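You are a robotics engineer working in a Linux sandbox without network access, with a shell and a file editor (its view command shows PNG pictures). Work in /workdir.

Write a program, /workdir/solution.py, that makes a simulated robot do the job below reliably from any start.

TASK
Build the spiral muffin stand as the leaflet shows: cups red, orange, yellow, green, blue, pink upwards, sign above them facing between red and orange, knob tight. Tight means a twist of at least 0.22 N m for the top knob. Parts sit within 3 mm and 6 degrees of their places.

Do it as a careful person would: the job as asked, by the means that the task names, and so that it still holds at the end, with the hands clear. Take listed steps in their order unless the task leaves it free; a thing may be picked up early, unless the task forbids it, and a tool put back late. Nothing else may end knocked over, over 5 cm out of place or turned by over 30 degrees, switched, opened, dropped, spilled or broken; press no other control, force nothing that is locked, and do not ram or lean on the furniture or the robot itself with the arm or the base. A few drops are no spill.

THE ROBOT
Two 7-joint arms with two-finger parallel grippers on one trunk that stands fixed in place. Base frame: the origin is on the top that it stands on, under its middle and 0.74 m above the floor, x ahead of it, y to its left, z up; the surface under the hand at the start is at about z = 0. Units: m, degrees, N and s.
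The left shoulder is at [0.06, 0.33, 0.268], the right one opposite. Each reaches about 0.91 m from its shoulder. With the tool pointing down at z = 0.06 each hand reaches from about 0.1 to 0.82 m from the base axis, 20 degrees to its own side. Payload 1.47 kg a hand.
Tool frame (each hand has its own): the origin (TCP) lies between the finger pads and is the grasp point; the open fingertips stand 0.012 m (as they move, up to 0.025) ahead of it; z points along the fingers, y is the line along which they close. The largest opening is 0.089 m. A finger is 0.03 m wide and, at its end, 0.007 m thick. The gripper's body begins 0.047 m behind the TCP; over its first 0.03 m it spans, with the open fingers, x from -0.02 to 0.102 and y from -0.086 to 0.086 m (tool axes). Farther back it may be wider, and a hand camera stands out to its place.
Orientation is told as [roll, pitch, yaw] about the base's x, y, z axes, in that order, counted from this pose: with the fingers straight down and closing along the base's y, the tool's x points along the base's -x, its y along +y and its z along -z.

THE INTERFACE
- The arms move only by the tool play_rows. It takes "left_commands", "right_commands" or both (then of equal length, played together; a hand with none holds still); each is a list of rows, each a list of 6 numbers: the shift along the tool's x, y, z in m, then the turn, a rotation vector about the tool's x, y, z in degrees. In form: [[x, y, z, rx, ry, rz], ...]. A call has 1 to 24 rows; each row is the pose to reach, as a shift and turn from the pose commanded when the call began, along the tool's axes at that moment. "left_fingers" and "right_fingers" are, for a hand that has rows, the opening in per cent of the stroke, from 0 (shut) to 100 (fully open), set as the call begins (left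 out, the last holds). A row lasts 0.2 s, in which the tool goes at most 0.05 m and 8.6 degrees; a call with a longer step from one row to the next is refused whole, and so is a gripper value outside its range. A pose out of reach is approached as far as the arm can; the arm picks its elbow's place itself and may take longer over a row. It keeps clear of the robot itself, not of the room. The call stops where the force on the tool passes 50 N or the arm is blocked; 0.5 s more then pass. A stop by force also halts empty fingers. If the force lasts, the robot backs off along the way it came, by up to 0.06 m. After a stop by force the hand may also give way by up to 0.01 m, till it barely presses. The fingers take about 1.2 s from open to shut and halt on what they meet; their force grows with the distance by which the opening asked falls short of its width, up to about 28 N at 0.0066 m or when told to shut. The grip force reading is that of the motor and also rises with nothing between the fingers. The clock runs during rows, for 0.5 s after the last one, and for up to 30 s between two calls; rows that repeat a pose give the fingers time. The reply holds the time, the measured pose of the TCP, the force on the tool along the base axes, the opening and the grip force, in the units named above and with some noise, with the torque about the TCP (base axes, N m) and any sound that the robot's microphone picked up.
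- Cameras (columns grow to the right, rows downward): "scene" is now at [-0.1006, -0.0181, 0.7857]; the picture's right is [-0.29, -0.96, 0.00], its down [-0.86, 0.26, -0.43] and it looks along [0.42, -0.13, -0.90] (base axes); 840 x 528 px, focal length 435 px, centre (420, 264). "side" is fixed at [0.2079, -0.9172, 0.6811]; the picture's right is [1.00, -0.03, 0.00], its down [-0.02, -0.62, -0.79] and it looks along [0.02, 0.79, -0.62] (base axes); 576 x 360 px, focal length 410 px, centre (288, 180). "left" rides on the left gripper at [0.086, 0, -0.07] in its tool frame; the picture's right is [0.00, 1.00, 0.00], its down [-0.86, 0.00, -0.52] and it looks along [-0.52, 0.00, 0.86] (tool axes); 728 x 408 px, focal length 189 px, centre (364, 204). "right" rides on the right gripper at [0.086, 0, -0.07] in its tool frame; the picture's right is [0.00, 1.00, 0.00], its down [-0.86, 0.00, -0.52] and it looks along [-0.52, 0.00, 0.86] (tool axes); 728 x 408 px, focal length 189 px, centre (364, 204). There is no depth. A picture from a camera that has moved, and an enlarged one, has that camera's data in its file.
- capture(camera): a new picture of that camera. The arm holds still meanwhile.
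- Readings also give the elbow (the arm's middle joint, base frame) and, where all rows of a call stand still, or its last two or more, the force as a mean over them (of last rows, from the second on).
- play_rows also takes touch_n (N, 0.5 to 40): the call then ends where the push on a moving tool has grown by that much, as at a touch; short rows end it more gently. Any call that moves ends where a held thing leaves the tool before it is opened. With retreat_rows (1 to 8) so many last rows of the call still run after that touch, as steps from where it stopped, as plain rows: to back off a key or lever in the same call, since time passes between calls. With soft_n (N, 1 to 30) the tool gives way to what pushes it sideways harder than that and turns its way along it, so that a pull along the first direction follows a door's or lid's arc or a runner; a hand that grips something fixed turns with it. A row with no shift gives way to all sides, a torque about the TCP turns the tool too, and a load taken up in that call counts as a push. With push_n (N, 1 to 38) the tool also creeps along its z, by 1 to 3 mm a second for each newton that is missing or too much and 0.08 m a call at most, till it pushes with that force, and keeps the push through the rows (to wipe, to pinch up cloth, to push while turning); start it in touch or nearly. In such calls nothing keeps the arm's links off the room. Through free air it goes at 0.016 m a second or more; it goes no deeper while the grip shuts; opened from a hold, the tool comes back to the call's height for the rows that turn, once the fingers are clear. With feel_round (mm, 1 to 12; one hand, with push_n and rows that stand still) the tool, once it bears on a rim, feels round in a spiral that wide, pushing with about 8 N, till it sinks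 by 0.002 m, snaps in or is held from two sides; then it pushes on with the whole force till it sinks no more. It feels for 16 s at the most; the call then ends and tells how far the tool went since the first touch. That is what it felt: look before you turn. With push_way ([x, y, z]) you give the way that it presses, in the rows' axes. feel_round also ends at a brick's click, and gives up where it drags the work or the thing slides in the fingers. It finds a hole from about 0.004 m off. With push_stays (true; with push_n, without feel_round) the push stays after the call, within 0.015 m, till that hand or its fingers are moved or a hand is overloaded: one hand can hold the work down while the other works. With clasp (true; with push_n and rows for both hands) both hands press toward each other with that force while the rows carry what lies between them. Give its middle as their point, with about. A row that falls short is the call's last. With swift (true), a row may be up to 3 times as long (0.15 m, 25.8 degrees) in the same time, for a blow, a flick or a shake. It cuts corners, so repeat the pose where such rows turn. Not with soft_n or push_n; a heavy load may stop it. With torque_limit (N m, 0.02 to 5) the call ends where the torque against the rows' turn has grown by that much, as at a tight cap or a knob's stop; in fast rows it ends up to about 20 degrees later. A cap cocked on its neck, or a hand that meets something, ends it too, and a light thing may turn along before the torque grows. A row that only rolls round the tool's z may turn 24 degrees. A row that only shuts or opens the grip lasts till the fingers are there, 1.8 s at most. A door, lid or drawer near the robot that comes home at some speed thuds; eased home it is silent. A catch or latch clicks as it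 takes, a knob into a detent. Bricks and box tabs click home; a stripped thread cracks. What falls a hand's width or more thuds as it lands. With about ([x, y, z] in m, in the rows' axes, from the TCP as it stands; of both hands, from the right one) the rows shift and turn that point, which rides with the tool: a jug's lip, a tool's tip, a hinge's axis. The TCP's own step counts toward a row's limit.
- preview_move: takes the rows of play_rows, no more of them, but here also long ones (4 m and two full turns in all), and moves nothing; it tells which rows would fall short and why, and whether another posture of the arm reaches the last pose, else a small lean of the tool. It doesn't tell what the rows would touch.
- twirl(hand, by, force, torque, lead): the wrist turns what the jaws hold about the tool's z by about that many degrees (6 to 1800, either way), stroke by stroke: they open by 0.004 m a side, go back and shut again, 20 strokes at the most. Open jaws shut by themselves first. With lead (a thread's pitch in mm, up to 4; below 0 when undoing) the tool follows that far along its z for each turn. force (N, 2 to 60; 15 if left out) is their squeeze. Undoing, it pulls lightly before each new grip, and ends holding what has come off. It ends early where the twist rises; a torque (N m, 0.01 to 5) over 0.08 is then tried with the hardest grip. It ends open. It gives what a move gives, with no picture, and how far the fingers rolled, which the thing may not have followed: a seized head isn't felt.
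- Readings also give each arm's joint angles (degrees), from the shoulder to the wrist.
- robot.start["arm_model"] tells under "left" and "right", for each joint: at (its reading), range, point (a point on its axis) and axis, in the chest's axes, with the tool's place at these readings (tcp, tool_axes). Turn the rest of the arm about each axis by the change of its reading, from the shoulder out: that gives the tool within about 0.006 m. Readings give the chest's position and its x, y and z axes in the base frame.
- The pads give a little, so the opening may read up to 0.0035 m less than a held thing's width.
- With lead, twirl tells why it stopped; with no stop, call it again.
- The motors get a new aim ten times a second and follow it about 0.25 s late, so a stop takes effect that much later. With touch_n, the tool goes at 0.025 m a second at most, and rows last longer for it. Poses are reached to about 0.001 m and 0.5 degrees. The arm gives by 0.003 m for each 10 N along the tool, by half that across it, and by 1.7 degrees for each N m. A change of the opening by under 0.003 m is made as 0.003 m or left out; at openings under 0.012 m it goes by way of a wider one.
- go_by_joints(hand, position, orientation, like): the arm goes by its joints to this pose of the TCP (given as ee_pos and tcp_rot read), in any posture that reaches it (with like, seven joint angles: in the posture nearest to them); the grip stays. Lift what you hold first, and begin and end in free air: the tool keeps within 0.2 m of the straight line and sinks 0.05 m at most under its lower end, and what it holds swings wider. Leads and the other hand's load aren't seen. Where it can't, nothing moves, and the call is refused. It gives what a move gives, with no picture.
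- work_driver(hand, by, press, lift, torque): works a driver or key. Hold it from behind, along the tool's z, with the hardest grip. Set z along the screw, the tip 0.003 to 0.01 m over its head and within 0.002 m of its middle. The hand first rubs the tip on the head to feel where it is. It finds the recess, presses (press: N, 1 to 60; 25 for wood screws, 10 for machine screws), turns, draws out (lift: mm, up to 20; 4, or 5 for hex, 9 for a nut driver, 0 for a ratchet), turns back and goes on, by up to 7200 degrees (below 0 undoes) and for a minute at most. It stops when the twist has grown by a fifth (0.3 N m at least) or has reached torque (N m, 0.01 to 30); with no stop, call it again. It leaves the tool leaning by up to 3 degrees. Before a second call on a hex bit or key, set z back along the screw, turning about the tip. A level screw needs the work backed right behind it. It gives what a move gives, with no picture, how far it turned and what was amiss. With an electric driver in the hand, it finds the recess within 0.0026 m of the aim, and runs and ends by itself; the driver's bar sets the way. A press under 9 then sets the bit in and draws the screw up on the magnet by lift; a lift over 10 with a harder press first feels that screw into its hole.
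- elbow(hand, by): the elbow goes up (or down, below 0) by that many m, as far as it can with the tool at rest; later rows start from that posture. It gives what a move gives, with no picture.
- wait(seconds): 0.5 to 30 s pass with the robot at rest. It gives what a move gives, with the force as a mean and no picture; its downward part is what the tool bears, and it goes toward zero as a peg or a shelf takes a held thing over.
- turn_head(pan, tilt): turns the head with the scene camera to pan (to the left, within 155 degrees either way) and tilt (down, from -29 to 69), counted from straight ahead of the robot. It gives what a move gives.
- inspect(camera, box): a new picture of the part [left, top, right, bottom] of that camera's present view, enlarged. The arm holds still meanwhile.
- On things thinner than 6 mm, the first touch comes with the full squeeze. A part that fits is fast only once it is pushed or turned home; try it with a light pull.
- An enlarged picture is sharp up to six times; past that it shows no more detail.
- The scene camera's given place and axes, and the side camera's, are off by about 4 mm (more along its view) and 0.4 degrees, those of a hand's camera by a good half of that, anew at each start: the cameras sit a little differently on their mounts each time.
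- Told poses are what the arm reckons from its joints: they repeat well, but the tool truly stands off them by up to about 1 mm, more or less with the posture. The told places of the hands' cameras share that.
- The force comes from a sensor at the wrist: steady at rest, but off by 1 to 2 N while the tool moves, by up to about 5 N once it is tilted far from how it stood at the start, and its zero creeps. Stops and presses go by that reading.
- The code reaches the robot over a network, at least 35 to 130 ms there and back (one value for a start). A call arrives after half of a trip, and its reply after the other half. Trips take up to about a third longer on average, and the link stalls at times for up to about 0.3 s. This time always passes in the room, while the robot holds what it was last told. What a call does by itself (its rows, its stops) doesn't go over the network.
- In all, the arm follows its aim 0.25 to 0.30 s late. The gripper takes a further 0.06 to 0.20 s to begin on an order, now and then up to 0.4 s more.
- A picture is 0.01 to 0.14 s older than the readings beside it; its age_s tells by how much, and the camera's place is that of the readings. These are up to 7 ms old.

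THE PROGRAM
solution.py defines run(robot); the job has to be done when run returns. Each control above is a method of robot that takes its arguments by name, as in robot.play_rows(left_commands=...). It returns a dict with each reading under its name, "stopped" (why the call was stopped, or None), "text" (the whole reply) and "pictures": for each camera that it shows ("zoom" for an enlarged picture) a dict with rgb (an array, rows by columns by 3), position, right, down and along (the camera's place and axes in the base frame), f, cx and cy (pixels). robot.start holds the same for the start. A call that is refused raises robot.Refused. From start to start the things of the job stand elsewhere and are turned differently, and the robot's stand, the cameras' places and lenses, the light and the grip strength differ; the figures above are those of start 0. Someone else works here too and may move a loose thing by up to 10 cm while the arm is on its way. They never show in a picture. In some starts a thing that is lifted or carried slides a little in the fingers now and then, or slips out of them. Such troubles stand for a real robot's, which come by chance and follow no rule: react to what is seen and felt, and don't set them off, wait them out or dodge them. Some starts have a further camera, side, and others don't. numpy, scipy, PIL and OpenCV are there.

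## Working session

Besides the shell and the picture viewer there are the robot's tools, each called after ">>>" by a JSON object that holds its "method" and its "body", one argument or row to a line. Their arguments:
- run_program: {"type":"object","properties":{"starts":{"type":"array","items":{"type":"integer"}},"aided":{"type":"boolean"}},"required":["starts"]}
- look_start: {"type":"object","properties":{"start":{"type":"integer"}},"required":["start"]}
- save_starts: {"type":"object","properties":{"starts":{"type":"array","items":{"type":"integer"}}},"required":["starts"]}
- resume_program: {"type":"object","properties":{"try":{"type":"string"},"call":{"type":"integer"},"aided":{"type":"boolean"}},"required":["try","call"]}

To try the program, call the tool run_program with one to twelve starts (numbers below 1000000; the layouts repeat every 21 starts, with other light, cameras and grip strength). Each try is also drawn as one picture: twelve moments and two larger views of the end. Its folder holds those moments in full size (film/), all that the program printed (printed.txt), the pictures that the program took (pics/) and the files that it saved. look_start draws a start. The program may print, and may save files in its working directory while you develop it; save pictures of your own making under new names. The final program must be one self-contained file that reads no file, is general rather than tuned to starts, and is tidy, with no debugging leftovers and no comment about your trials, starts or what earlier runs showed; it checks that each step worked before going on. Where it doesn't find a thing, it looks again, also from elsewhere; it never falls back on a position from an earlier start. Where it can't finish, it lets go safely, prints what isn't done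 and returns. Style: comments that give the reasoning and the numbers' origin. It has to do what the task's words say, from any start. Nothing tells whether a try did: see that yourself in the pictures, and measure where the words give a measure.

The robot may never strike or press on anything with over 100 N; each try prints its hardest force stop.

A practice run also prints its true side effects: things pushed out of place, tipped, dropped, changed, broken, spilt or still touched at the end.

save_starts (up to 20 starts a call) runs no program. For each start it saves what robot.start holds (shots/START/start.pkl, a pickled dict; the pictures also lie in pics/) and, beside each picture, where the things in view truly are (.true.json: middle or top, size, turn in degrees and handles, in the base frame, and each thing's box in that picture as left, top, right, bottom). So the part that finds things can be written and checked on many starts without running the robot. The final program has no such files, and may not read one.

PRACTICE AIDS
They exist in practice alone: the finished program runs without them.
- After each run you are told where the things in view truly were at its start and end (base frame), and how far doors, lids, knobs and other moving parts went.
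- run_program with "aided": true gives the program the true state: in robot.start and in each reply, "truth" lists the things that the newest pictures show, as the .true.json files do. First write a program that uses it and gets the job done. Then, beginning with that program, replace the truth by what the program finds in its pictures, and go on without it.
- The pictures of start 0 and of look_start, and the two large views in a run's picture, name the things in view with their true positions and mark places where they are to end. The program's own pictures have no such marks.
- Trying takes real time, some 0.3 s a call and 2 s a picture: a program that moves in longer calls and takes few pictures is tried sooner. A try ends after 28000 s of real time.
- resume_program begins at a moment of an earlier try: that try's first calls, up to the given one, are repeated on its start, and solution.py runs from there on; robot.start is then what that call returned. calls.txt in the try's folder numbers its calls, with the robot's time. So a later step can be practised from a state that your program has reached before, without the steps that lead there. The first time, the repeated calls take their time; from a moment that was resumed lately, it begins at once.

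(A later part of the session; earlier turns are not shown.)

```bash
cd /workdir; cat src/j_job.py dev/hooks.py build.py
```

```text
# ---------------------------------------------------------------------------------------------
# The job.
# ---------------------------------------------------------------------------------------------
TWIST = 0.3  # N m for the knob: the 0.22 asked for, and a margin for the sensor
THREAD = 1.25  # mm, the pitch of the M8 stud
GUARD = 8  # N: a move in what should be free air ends at this touch, well over the sensor's errors


@dataclass
class Load:
    hand: str
    part: Part
    pose: np.ndarray  # in the tool's frame

    def outline(self):
        return apply(self.pose, self.part.kind.shape.points[::8])


class Job(Planner):
    def __init__(self, robot):
        super().__init__(robot)
        self.load = None
        self.way_out = None  # the hand that has gone down to something, its opening, and where it began
        self.zero = np.zeros(3)  # the force reading with the load in free air

    # ----- Moving -----

    def begin_visit(self, hand, joints, goal, kind):
        """Brings the hand to these joint angles, from which it can come straight down to the goal."""
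        self.travel(hand, joints, self.load.outline() if self.load else None)
        self.way_out = hand, opening_for(kind), self.rig.tool(hand)[2, 3]
        self.track_load()
        if not self.rig.reaches(hand, goal):
            self.room.barred[hand].append(goal)
            raise Trouble(f"the {hand} hand can't get down there: {self.rig.state['text'].splitlines()[0]}")

    def end_visit(self):
        """Back up the straight way that the hand came down."""
        hand, _, height = self.way_out
        self.rig.glide(hand, shifted(self.rig.tool(hand), max(height - self.rig.tool(hand)[2, 3], 0) * UP), 0.02)
        self.track_load()
        self.way_out = None

    def track_load(self):
        if self.load:
            part, hand = self.load.part, self.load.hand
            part.pose = self.rig.tool(hand) @ self.load.pose
            if self.rig.width(hand) < part.kind.width - 0.006:
                self.load = None
                raise Trouble(f"the {part.name} slipped out of the fingers")

    def move_load(self, pose, *pace, **options):
        """A straight move that brings the load to that pose. Gives the reason of a stop, or None."""
        stop = self.rig.glide(self.load.hand, pose @ inverse(self.load.pose), *pace, **options)
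        self.track_load()
        return stop

    # ----- Taking a part -----

    def locate(self, hand, part, reach):
        """Measures a part on the table from close by."""
        kind, near = part.kind, [other for other in self.room.parts if other is not part and apart(other.pose, part.pose) < 0.16]
        view = self.look(hand, apply(part.pose, kind.shape.points), reach + 0.008, near)
        turns = np.arange(-30, 30, 4) if kind.period == 60 and reach > 0.005 else (-4, 0, 4) if kind.period else (0,)
        pose = search(view, kind.shape, [part.pose @ upright(0, 0, 0, angle) for angle in turns], reach, 0.001)[1]
        pose = refine([view], kind.shape, pose, on_table(kind, 0.003, 5))[0]
        score = likeness(view, Part(part.name, kind, pose))
        trace("locate", part.name, pose, support(view, kind.shape, pose), score, "moved", change_of(inverse(part.pose) @ pose), truth_error(part, pose))
        trace_fit("locate " + part.name, [view], kind.shape, pose)
        if support(view, kind.shape, pose) < 0.35 or score < 0.2:
            raise Trouble(f"the {part.name} is not where it was seen")
        part.pose = pose

    def fetch(self, plan):
        """Takes the part and carries it to where its straight way down begins."""
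        rig, hand, part, kind = self.rig, plan.hand, plan.part, plan.kind
        self.room.rests, part.kind = plan.rests, kind
        trace("PLAN", part.name, hand, plan.cost, part.pose, "grasp", plan.grasp[:3, 2])
        part.pose = part.pose @ upright(0, 0, 0, plan.spin)
        rig.jaws(hand, opening_for(kind))
        self.begin_visit(hand, plan.fetch_joints, part.pose @ plan.grasp, kind)
        for reach, height, row in ((0.012, max(kind.height + 0.012, 0.03), 0.005), (0.004, 0.0, 0.004)):
            self.locate(hand, part, reach)
            if rig.glide(hand, shifted(part.pose @ plan.grasp, height * UP), row, touch_n=4):
                raise Trouble(f"something is in the way of the fingers at the {part.name}")
        rig.jaws(hand, 0.0)
        trace("gripped", rig.width(hand), rig.state[hand + "_grasp_force"], rig.force(hand), "off", change_of(inverse(part.pose @ plan.grasp) @ rig.tool(hand)))
        if not -0.004 < rig.width(hand) - kind.width < 0.002:
            raise Trouble(f"the fingers did not close on the {part.name}")
        self.load = Load(hand, part, inverse(rig.tool(hand)) @ part.pose)
        self.load.pose[1, 3] -= apply(self.load.pose, (kind.middle, 0, kind.height))[1]  # the fingers have centred it
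        self.room.parts.remove(part)
        self.end_visit()
        self.begin_visit(hand, plan.place_joints, plan.target @ plan.grasp, kind)

    def check_grip(self, views):
        """Measures how the load sits in the fingers: between the pads it can slide and pivot."""
        part, pose = self.load.part, self.load.pose
        own = [view.from_tool() for view in views]
        frame = pose_of(apply(pose, part.kind.height * UP), turn("y", np.degrees(np.arctan2(pose[0, 2], pose[2, 2]))))
        shape = Group([Part(part.name, part.kind, pose)], frame)
        fitted = refine(own, shape, frame, np.array([0.0005, 0.0003, 0.0005, 0.1, 0.3, 0.3 * bool(part.kind.period)]))[0]
        trace("in hand", part.name, change_of(inverse(frame) @ fitted), support(own[-1], shape, fitted), self.rig.width(self.load.hand), truth_error(part, views[-1].tool @ pose))
        trace_fit("held " + part.name, own, shape, fitted)
        self.load.pose = fitted @ inverse(frame) @ pose
        self.track_load()

    # ----- Putting it on -----

    def line_up(self, place):
        """Measures the post, or a cup's peg, from two heights, in the same pictures as the load, so
        that the camera's errors cancel. Leaves the load just over it, and gives its target."""
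        part, foot, target, views = self.load.part, self.stand[0], self.stand[0].pose @ place, []
        if part.kind is CUP:
            marks = self.bearers(target)
            frame, heights = marks[0].pose @ upright(PEG_OUT, 0, PEG_SEAT, 0), (0.1, 0.055)
        else:
            marks = [other for other in self.stand[1:] if other.kind in (POST, THIN, SIGN)]
            frame, heights = foot.pose @ upright(0, 0, POST_TIP - 0.01, 0), (0.065, 0.025)
        for height in heights:
            if self.move_load(pose_of(frame[:3, 3] + height * UP, target[:3, :3]), 0.005, touch_n=GUARD):
                raise Trouble(f"something is in the way of the {part.name}")
            shown = np.r_[apply(part.pose, part.kind.shape.points), [frame[:3, 3] - 0.02 * UP]]
            views.append(self.look(self.load.hand, shown, 0.012))
        self.check_grip(views)
        for view in views:
            view.blockers += [(other.kind.shape, other.pose) for other in self.stand if other not in marks]
            view.blockers.append((part.kind.shape, view.tool @ self.load.pose))
        shape = Group(marks, frame)
        pose = search(views[0], shape, [frame], 0.008, 0.0007)[1]
        pose = refine(views, shape, pose, np.array([0.003, 0.003, 0.001, 0, 0, 0.5]))[0]
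        trace("line up", part.name, change_of(inverse(frame) @ pose), *(support(view, shape, pose) for view in views))
        trace_fit("line up " + part.name, views, shape, pose)
        if max(support(view, shape, pose) for view in views) < 0.35:
            self.calibrated.clear()
            raise Trouble(f"the place for the {part.name} is not where it was seen")
        if part.kind is CUP:
            target = pose_of(pose[:3, 3], target[:3, :3])
        else:
            self.move_stand(upright(*pose[:2, 3], 0, yaw_of(pose)))
            target = shifted(foot.pose @ place, (pose[2, 3] - frame[2, 3]) * UP)
        for _ in range(2):  # the second move takes out what the first one missed
            self.move_load(pose_of(pose[:3, 3] + 0.014 * UP, target[:3, :3]))
        return target

    def push(self):
        return self.rig.force(self.load.hand) - self.zero

    def feel_down(self, height, limit):
        """Lets the load down in steps of 2 mm at the most, till it is at that height or stands firm
        against limit newtons. The arm gives 0.25 mm a newton downwards and 0.15 sideways; each
        step gives way a little more than that to the sideways push, so the post leads the load."""
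        part, stalls = self.load.part, 0
        while part.pose[2, 3] > height and stalls < 3:
            before, push = part.pose[2, 3], self.push()
            self.move_load(shifted(part.pose, 0.0002 * push * (1, 1, 0) - min(0.00025 * (limit - push[2]), 0.002) * UP))
            trace("  feel", part.pose[2, 3], self.push(), np.array(self.rig.state[self.load.hand + "_wrist_torque"]))
            stalls = stalls + 1 if before - part.pose[2, 3] < 0.0003 else 0
        return part.pose[2, 3] <= height

    def run_down(self, height, touch):
        """Lets the load down quickly, in stretches of 40 mm; tells whether it met nothing."""
        part = self.load.part
        while part.pose[2, 3] > height + 0.001:
            way = 0.0002 * self.push() * (1, 1, 0) - min(part.pose[2, 3] - height, 0.04) * UP
            stop = self.move_load(shifted(part.pose, way), 0.005 if touch > 5 else 0.002, touch_n=touch)
            trace("  run", part.pose[2, 3], self.push(), np.array(self.rig.state[self.load.hand + "_wrist_torque"]), "touch" if stop else "")
            if stop:
                return False
        return True

    def slide_on(self, seat):
        """The post's tapered tip centres a part, but one that is turned too far stops on its
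        shoulder; it is then tried 4, 8 and 12 degrees to either side."""
        part = self.load.part
        if not self.run_down(POST_SHOULDER + 0.005, 4) and part.pose[2, 3] > POST_TIP - 0.008:
            raise Trouble(f"the {part.name} has missed the post")
        for twist in (4, -8, 12, -16, 20, -24, None):
            if self.feel_down(max(POST_SHOULDER - 0.005, seat - 0.001), 8) or part.pose[2, 3] < seat + 0.001:
                break
            if twist is None:
                raise Trouble(f"the {part.name} does not go onto the post")
            self.move_load(shifted(part.pose, 0.004 * UP) @ upright(0, 0, 0, twist))
        while not self.run_down(seat + 0.003, 9):
            if not self.feel_down(max(part.pose[2, 3] - 0.005, seat + 0.003), 12):
                raise Trouble(f"the {part.name} sticks on the post")
        if seat < POST_SHOULDER - 0.005:
            self.feel_down(seat - 0.002, 4)

    def peg_on(self, seat):
        """A cup's socket has 1.2 mm of play; if it stops on the peg's tip, places round that are tried."""
        part, aim = self.load.part, self.load.part.pose
        for shift in (np.zeros(3), *(0.0016 * RING[::2])):
            self.move_load(shifted(aim, shift))
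            self.run_down(seat + 0.003, 3)
            if part.pose[2, 3] < seat + 0.006:
                self.feel_down(seat - 0.002, 3)
            if part.pose[2, 3] < seat + 0.002:
                return
            self.move_load(shifted(part.pose, (aim[2, 3] - part.pose[2, 3]) * UP))
        raise Trouble(f"the {part.name} does not go onto its peg")

    def screw_on(self):
        rig, hand = self.rig, self.load.hand
        self.run_down(POST_TIP - 0.005, 3)
        trace("knob touches", self.load.part.pose)
        self.load = None
        for _ in range(5):
            stop = rig.call("twirl", hand=hand, by=1080, force=15, torque=TWIST, lead=THREAD)
            trace("twirl", stop, rig.tool(hand)[:3, 3], rig.state.get("fingers rolled"), [k for k in rig.state if "left" not in k and "right" not in k])
            if stop:
                break

    def let_go(self):
        self.load = None
        self.rig.jaws(*self.way_out[:2])

    def set_down(self, place):
        part = self.load.part
        self.move_load(shifted(place, 0.02 * UP))
        self.zero = self.rig.force(self.load.hand)
        self.run_down(-0.005, 3)
        self.let_go()
        part.pose, part.kind = place, KIT[part.name]
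        self.room.parts.append(part)
        self.end_visit()

    def check_seat(self, hand, part, target):
        """Looks at a part that was let go: it has to sit within half the tolerance."""
        view = self.look(hand, apply(target, part.kind.shape.points), 0.01, self.stand)
        play = (0.001, 0.001, 0.002, 2, 2, 0) if part.kind is CUP else (0.0003, 0.0003, 0.002, 0, 0.5, 2 * bool(part.kind.period))
        pose = refine([view], part.kind.shape, target, np.array(play), 0.003)[0]
        trace("seat", part.name, change_of(inverse(target) @ pose), support(view, part.kind.shape, pose), truth_error(part, target))
        trace_fit("seat " + part.name, [view], part.kind.shape, pose)
        part.pose = upright(*target[:3, 3], yaw_of(pose))

    def put_on(self):
        hand, part = self.load.hand, self.load.part
        target = self.line_up(STEPS[self.done][1])
        self.zero = self.rig.force(hand)
        if part.kind is KNOB:
            self.screw_on()
        elif part.kind is CUP:
            self.peg_on(target[2, 3])
        else:
            self.slide_on(target[2, 3])
        self.let_go()
        self.rig.glide(hand, shifted(self.rig.tool(hand), 0.05 * UP), 0.015)
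        self.check_seat(hand, part, target)
        self.stand.append(part)
        self.room.parts.append(part)
        self.end_visit()

    # ----- The whole job -----

    def free_hands(self):
        """Back into free air with empty hands; a load goes back onto the table."""
        with contextlib.suppress(Trouble):
            self.track_load()
        if self.way_out:
            if not self.load:
                self.let_go()
            self.end_visit()
        if self.load:
            hand, kind = self.load.hand, self.load.part.kind
            places = self.free_places(kind)[:100]
            costs, entries = self.room.visits(hand, places @ inverse(self.load.pose), LIFT, opening_for(kind),
                                              np.array([self.load.outline()] * len(places)))
            if not np.isfinite(costs.min()):
                raise Trouble(f"there is no place to put the {self.load.part.name} down")
            self.begin_visit(hand, entries[costs.argmin()], places[costs.argmin()] @ inverse(self.load.pose), kind)
            self.set_down(places[costs.argmin()])

    def get_ready(self):
        """At the start and after any trouble: empty hands, and a new look at everything."""
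        self.free_hands()
        if not self.stand:
            self.first_look()
        self.choose_rests()
        self.survey([name for name, _ in STEPS[self.done:]])
        if self.done < 2:
            self.choose_spiral()

    def build(self):
        """Goes on for as long as five attempts or moves at the most lead to each further step."""
        ready, attempts = False, [0] * len(STEPS)
        while self.done < len(STEPS):
            attempts[self.done] += 1
            try:
                if not ready:
                    self.get_ready()
                    ready = True
                plan = self.next_move()
                self.fetch(plan)
                if stands_on_table(plan.target):
                    self.set_down(plan.target)
                else:
                    self.put_on()
            except Trouble as trouble:
                trace("TROUBLE", trouble)
                ready = False
                if self.done < len(STEPS) and attempts[self.done] >= 5:
                    raise


def run(robot):
    job = Job(robot)
    try:
        job.build()
        print("The muffin stand is built.")
    except Trouble as trouble:
        print(f"Gave up: {trouble}. Not done: {', '.join(name for name, _ in STEPS[job.done:])}.")
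    for tidy in (job.free_hands, *(functools.partial(job.rest, hand) for hand in HANDS)):
        with contextlib.suppress(Trouble):
            tidy()


import pickle, time, traceback
_LOG = open("log.txt", "w"); _S = {"rig": None, "truth": {}, "n": 0, "t0": time.time()}
def _fmt(a):
    if isinstance(a, np.ndarray):
        if a.shape == (4, 4): return "<%.1f %.1f %.1f y%.1f l%.1f>" % (*a[:3, 3] * 1000, yaw_of(a), lean_of(a))
        if a.shape == (6,): return "[%.2f %.2f %.2f mm %.2f %.2f %.2f]" % (*a[:3] * 1000, *a[3:])
        return "[" + " ".join("%.4g" % x for x in a.ravel().round(4)) + "]"
    return "%.4g" % a if isinstance(a, (float, np.floating)) else str(a)
def trace(*a):
    r = _S["rig"]; _LOG.write("%6.1f #%d %s\n" % (r.state["time"] if r else 0, _S.get("calls", 0), " ".join(map(_fmt, a)))); _LOG.flush()
def trace_fit(tag, views, shape, pose):
    for v in views:
        im = v.rgb[..., ::-1].copy()
        for u in v.edges(shape, pose)[1]: cv2.circle(im, (int(round(u[0] * 4)), int(round(u[1] * 4))), 4, (0, 255, 0), -1, cv2.LINE_AA, 2)
        _S["n"] += 1; cv2.putText(im, "%d %s" % (_S["n"], tag), (3, 16), 0, .6, (0, 255, 255), 2); cv2.imwrite("fit%03d.jpg" % _S["n"], im, [1, 88])
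    keep = [dict(rgb=cv2.imencode(".png", v.rgb)[1], f=v.f, centre=v.centre, told=v.told, pose=v.pose, wood=v.wood, camera=v.camera, balls=v.balls,
                 blockers=[(_name_of(s), p) for s, p in v.blockers]) for v in views]
    members = [(_name_of(s), p) for s, p in getattr(shape, "members", [(shape, np.eye(4))])]
    pickle.dump(dict(tag=tag, views=keep, members=members, pose=pose, truth=_S["rig"].state.get("truth")), open("fit%03d.pkl" % _S["n"], "wb"))
def _name_of(shape):
    for n, k in {**KIT, "post": POST}.items():
        if k.shape is shape: return n
    return ("hand", [o for o in np.arange(0, 91) / 1000 if _S["hands"].get(round(o, 3)) is shape])
_S["hands"] = {}
_hand_shape = hand_shape
def hand_shape(o):
    _S["hands"][round(o, 3)] = _hand_shape(o); return _hand_shape(o)
def trace_stock(found, names, views):
    miss = list(names); [miss.remove(p.name) for p in found]; E = []
    for p in found:
        c = [t for t in _S["truth"].values() if p.name in t["name"]]
        if c: E.append(min(np.linalg.norm(np.array(t["centre"][:2]) - apply(p.pose, (0.0415 if p.name == "arm" else 0, 0, 0))[:2]) for t in c) * 1000)
    trace("stock", len(views), "views; missing", miss, "errors", np.round(E, 1))
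    for v in views:
        im = v.rgb[..., ::-1].copy()
        for p in found:
            for u in v.edges(p.kind.shape, p.pose)[1][::3]: cv2.circle(im, (int(round(u[0] * 4)), int(round(u[1] * 4))), 2, (0, 255, 0), -1, cv2.LINE_AA, 2)
        _S["n"] += 1; cv2.putText(im, "%d stock" % _S["n"], (3, 16), 0, .6, (0, 255, 255), 2); cv2.imwrite("fit%03d.jpg" % _S["n"], im, [1, 88])
_call = Rig.call
def _logged_call(self, control, **arguments):
    _S["rig"] = self; _S["calls"] = _S.get("calls", 0) + 1
    stop = _call(self, control, **arguments)
    if control in ("capture", "inspect"):
        for t in self.state.get("truth") or []: _S["truth"][(t["name"], tuple(np.round(t["centre"], 2)))] = t
    if stop and "as much as was asked" not in stop: trace("   STOP", control, stop)
    if "sound" in self.state and self.state["sound"]: trace("   SOUND", self.state.pop("sound"))
    return stop
Rig.call = _logged_call
_run = run
def run(robot):
    try: _run(robot)
    except Exception: trace(traceback.format_exc()); print("EXC", traceback.format_exc()[-300:])
    trace("END real %.0f s" % (time.time() - _S["t0"]))
def truth_error(part, pose):
    L = [t for t in _S["rig"].state.get("truth") or [] if part.name.split()[0] in t["name"] and part.name.split()[-1] in t["name"]]
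    if not L: return ""
    k = part.kind; P = k.shape.points; c = apply(pose, (0.0415 if k is ARM else 0.00125 if k is SIGN else 0, 0, P[:, 2].max() / 2))
    t = min(L, key=lambda t: np.linalg.norm(t["centre"] - c)); d = (np.array(t["centre"]) - c) * 1000
    return "TRUE(%.1f %.1f %.1f y%.1f)" % (*d, wrap(t["yaw"] - 90 * (k is SIGN) - yaw_of(pose), k.period) if k.period else 0)
def trace_swing(hand, goal, actual):
    if np.abs(goal - actual).max() > 4: trace("   swing off", hand, goal.round(), actual.round())
def trace_watch(view, shape, old, pose, here, there):
    _S.setdefault("watch", []).append((here, there))
    if there > here + 0.05 or here < 0.35:
        trace("   watch", here, there, (pose - old)[:2, 3]); trace_fit("watch", [view], shape, pose)
_run2 = run
def run(robot):
    _run2(robot); W = np.array(_S.get("watch", [(0, 0)])); trace("watch here min/med", W[:, 0].min(), np.median(W[:, 0]), "gain max", (W[:, 1] - W[:, 0]).max())
_next_move = Planner.next_move
def _saved_move(self):
    r = self.rig
    pickle.dump(dict(parts=[(p.name, p.pose, self.stand.index(p) if p in self.stand else -1) for p in self.room.parts], mounts=r.mounts, rests=self.room.rests, 
                     heights=self.room.heights, state={k: v for k, v in r.state.items() if k != "pictures"}, calibrated=self.calibrated), open("state%03d.pkl" % _S["calls"], "wb"))
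    if not _S.get("saved"): _S["saved"] = 1; pickle.dump(dict(r.robot.start), open("start.pkl", "wb"))
    return _next_move(self)
Planner.next_move = _saved_move
def restore(robot, folder, call, cls=None):
    class Wrapped:
        start = pickle.load(open(folder + "/start.pkl", "rb"))
        def __getattr__(s, k): return getattr(robot, k)
    D = pickle.load(open(folder + "/state%03d.pkl" % call, "rb")); J = (cls or Job)(Wrapped()); K = {**KIT, "post": POST}
    J.rig.state.update(D["state"]); J.rig.mounts = D["mounts"]; J.room.rests = D["rests"]; J.calibrated = D["calibrated"]; J.room.set_clutter(D["heights"])
    J.room.parts = [Part(n, K[n], p) for n, p, i in D["parts"]]; J.stand = [p for i, p in sorted((d[2], p) for d, p in zip(D["parts"], J.room.parts) if d[2] >= 0)]
    return J
import sys,glob,re
text=''.join(open(f).read() for f in sorted(glob.glob('/workdir/src/*.py')))
if sys.argv[1:2]==['final']:
    text=''.join(l for l in text.splitlines(True) if not re.match(r'\s*trace(_\w+)?\(',l))
else:
    text+=open('/workdir/dev/hooks.py').read()+''.join(open(f).read() for f in sys.argv[2:])
compile(text,'solution.py','exec');open('/workdir/solution.py','w').write(text);print(text.count('\n'),'lines')
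```

```bash
cd /workdir; ls runs | tail -12; grep -h "swing off\|REFUSED" runs/021*/log.txt | head -40; cat dev/ed.py; cat dev/p1.py
```

```text
021_start10
021_start12
021_start14
021_start16
021_start18
021_start3
021_start5
022_start10
023_start1
024_start1
025_start1
026_start1
   9.2 #8    swing off right [-4 2 3 61 8 125 -83] [5 2 -6 61 9 125 -83]
  39.3 #37    swing off right [-12 2 9 59 -4 119 -28] [-25 2 22 60 -4 119 -28]
 109.4 #77    REFUSED swing right [63 62 8 58 -44 32 -123] [50 50 24 60 -15 61 -19]
 109.4 #78    REFUSED swing right [63 62 8 58 -44 32 -123] [50 50 24 60 -15 61 -19]
 109.4 #79    REFUSED swing right [63 62 8 58 -44 32 -123] [50 50 24 60 -15 61 -19]
 176.5 #108    swing off right [34 8 5 102 -9 83 -2] [28 8 11 102 -10 83 -1]
 243.3 #156    swing off right [-12 7 22 69 13 105 53] [-6 6 14 70 15 105 52]
 245.4 #157    swing off right [-44 -7 11 62 7 125 27] [-40 -6 8 62 6 125 27]
 262.5 #170    swing off left [20 10 11 105 2 102 7] [16 10 16 105 1 102 8]
 438.8 #299    swing off right [-16 -3 17 85 -4 109 -16] [-23 -3 23 85 -4 109 -17]
 500.2 #346    swing off right [-49 -6 12 58 3 130 22] [-38 -6 3 58 2 130 24]
 657.1 #472    swing off left [10 -51 -61 156 -30 53 124] [7 -48 -59 156 -26 51 120]
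 775.8 #566    swing off left [30 -81 -56 144 -37 108 78] [27 -76 -56 145 -34 104 74]
 777.3 #567    swing off left [67 -76 -35 134 -16 119 81] [62 -72 -34 134 -14 117 75]
   9.8 #8    swing off right [-8 7 6 52 7 129 -73] [1 7 -5 52 8 129 -74]
  52.8 #45    swing off right [-40 -8 -3 55 -4 135 -16] [-34 -8 -8 55 -5 135 -15]
  84.6 #75    swing off right [-3 3 12 65 -4 113 -33] [-17 2 26 66 -5 112 -32]
  87.0 #77    REFUSED swing right [22 12 24 70 -6 99 -46] [61 22 21 74 -8 85 -60]
  87.0 #78    REFUSED swing right [22 12 24 70 -6 99 -46] [61 22 21 74 -8 85 -60]
  87.0 #79    REFUSED swing right [22 12 24 70 -6 99 -46] [61 22 21 74 -8 85 -60]
  88.9 #81    swing off right [2 6 19 67 -5 108 -37] [8 6 12 67 -4 108 -37]
 103.3 #92    swing off right [-3 3 12 65 -4 113 -33] [-18 3 27 66 -5 113 -32]
 105.8 #94    REFUSED swing right [22 12 24 70 -6 99 -46] [61 22 21 74 -8 85 -60]
 105.8 #95    REFUSED swing right [21 12 25 70 -6 99 -46] [61 22 21 74 -8 85 -60]
 105.8 #96    REFUSED swing right [21 12 25 70 -6 99 -46] [61 22 21 74 -8 85 -60]
 107.9 #98    swing off right [2 6 20 67 -5 108 -37] [8 6 13 67 -4 108 -37]
 124.1 #109    swing off right [-3 3 12 65 -4 113 -33] [-15 3 25 65 -5 113 -32]
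 125.8 #111    REFUSED swing right [23 12 23 70 -6 99 -46] [61 22 21 74 -8 85 -60]
 125.8 #112    REFUSED swing right [23 12 23 70 -6 99 -46] [61 22 21 74 -8 85 -60]
 125.8 #113    REFUSED swing right [23 12 23 70 -6 99 -46] [61 22 21 74 -8 85 -60]
 128.5 #115    swing off right [3 6 19 67 -5 108 -36] [9 6 12 67 -5 108 -37]
 144.0 #126    swing off right [-3 3 12 65 -4 113 -33] [-16 3 26 66 -4 113 -32]
 145.7 #128    REFUSED swing right [22 12 23 70 -6 99 -46] [61 22 21 74 -8 85 -60]
 145.7 #129    REFUSED swing right [22 12 24 70 -6 99 -46] [61 22 21 74 -8 85 -60]
 145.7 #130    REFUSED swing right [22 12 24 70 -6 99 -46] [61 22 21 74 -8 85 -60]
 147.2 #131    swing off right [2 6 19 67 -5 108 -37] [8 6 12 67 -4 108 -37]
  12.0 #9    swing off right [-90 -20 0 55 0 145 0] [-86 -20 -2 55 -1 145 2]
  29.9 #28    swing off right [-75 -20 0 55 0 145 0] [-80 -20 2 55 1 145 -2]
   9.0 #7    swing off right [-97 -14 14 74 -3 129 74] [-93 -14 11 73 -4 129 75]
  11.2 #8    swing off right [-135 -20 0 55 0 145 0] [-129 -20 -2 55 -1 145 2]
def sub(f,a,b):
    f='/workdir/src/'+f;t=open(f).read();assert t.count(a)==1,(f,t.count(a),a);open(f,'w').write(t.replace(a,b))
# offline planning through all steps from the true layouts (s>=100: layout s%20 with its parts shuffled)
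exec(open('/workdir/dev/load.py').read())
import lay
def trace(*a): pass
V=len(sys.argv)>2
def setup(s):
    D=pickle.load(open(f'/workdir/shots/{s%20}/start.pkl','rb'));J=Planner(FakeRobot(D))
    T=truth_parts(lay.layout(s%20));foot=[p for p in T if p.kind is FOOT][0]
    views=[View(D['pictures'][c],c) for c in ('scene','left','right')]
    for v in views:
        v.balls=np.concatenate([J.room.trunk]+[b for h in HANDS for b in J.room.body(h,J.rig.joints(h))[:1 if h==v.camera else 2]]);v.balls=v.balls[gap_to(v.pose[:3,3],v.balls)>.02]
        if v.camera in HANDS: v.blockers=[(hand_shape(.089),J.rig.tool(v.camera))]
    T+=take_stock(views,['red tin','green tin']+['knob']*(not any(p.kind is KNOB for p in T)))
    J.stand=[foot,Part('post',POST,foot.pose)];J.room.parts=T+J.stand[1:];J.room.set_clutter(map_clutter(views,T))
    if s>=100:
        R=np.random.default_rng(s);L=J.loose;C=[apply(p.pose,(0.0415*(p.kind is ARM),0,0)) for p in L];J.room.parts=[p for p in J.room.parts if p not in L]
        for p in sorted(L,key=lambda p:p.kind not in(ARM,SIGN)):
            for k in range(5000):
                c=C[R.integers(len(C))]+R.normal(0,.01+k*2e-5,3)*(1,1,0);y=R.uniform(0,360);p.pose=upright(*(c-0.0415*(p.kind is ARM)*heading(y)),y);S=p.solids()
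                col=[(.06,.33,0,.07,1,0),(.06,-.33,0,.07,1,0),(0,0,0,.045,1,0)]
                if c[0]>.04 and (gap_to(S[:,None,:3]*(1,1,0),np.r_[J.room.solids()+(0,0,0,.012,.1,0),col])-S[:,3:4]).min()>.014 and J.room.clutter_gap(S[:,:3],S[:,3])>.03: break
            J.room.parts.append(p)
    J.choose_rests();J.choose_spiral()
    for h in HANDS: J.rig.state[h+'_joint angles']=J.room.rests[h];J.rig.state[h+'_width']=.046
    return J
def fly(J,plan):
    p=plan.part;h=plan.hand;ok=True;J.rig.state[h+'_width']=opening_for(plan.kind);J.room.rests=plan.rests
    for q,load in((plan.fetch_joints,None),(plan.place_joints,apply(inverse(plan.grasp),p.kind.shape.points[::8])),(J.room.rests[h],None)):
        if load is not None: J.room.parts.remove(p)
        r=J.room.route(h,J.rig.joints(h),q,opening_for(plan.kind),load);ok&=r is not None
        if r is None and V: print('route',h,J.rig.joints(h).round(),q.round(),load is not None);pickle.dump((h,J.rig.joints(h),q,load,J.rig.state[h+'_width'],J.room.rests,[(o.name,o.pose) for o in J.room.parts]),open(f'/tmp/route{s}.pkl','wb'))
        J.rig.state[h+'_joint angles']=q
        if load is not None: p.pose=plan.target;J.room.parts.append(p)
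    return ok
if __name__=='__main__':
  for s in eval(sys.argv[1]):
    t0=time.time();J=setup(s);out=[]
    try:
        while J.done<16:
            name=STEPS[J.done][0]
            if name=='knob' and not J.loose: out.append('(no knob)');break
            plan=J.next_move();p=plan.part;tag=p.name.split()[0][:3]+'b'*(plan.kind is ARM_END)+plan.hand[0].upper()+'%.0f'%plan.cost
            if not fly(J,plan): tag+='?ROUTE'
            if not stands_on_table(plan.target): J.stand.append(p);out.append(tag)
            else: out.append('['+tag+']')
            if len(out)>30: raise Trouble('loop')
    except Trouble as e: out.append('!! '+str(e)+str([(p.pose[:2,3].round(3),round(yaw_of(p.pose)),bool(J.access(p.kind,p.pose,[p],True))) for p in J.loose if p.name==name])+' place %s'%bool(J.access(KIT[name],J.stand[0].pose@STEPS[J.done][1])))
    print(s,' '.join(out),'%.0fs'%(time.time()-t0),flush=True)
```

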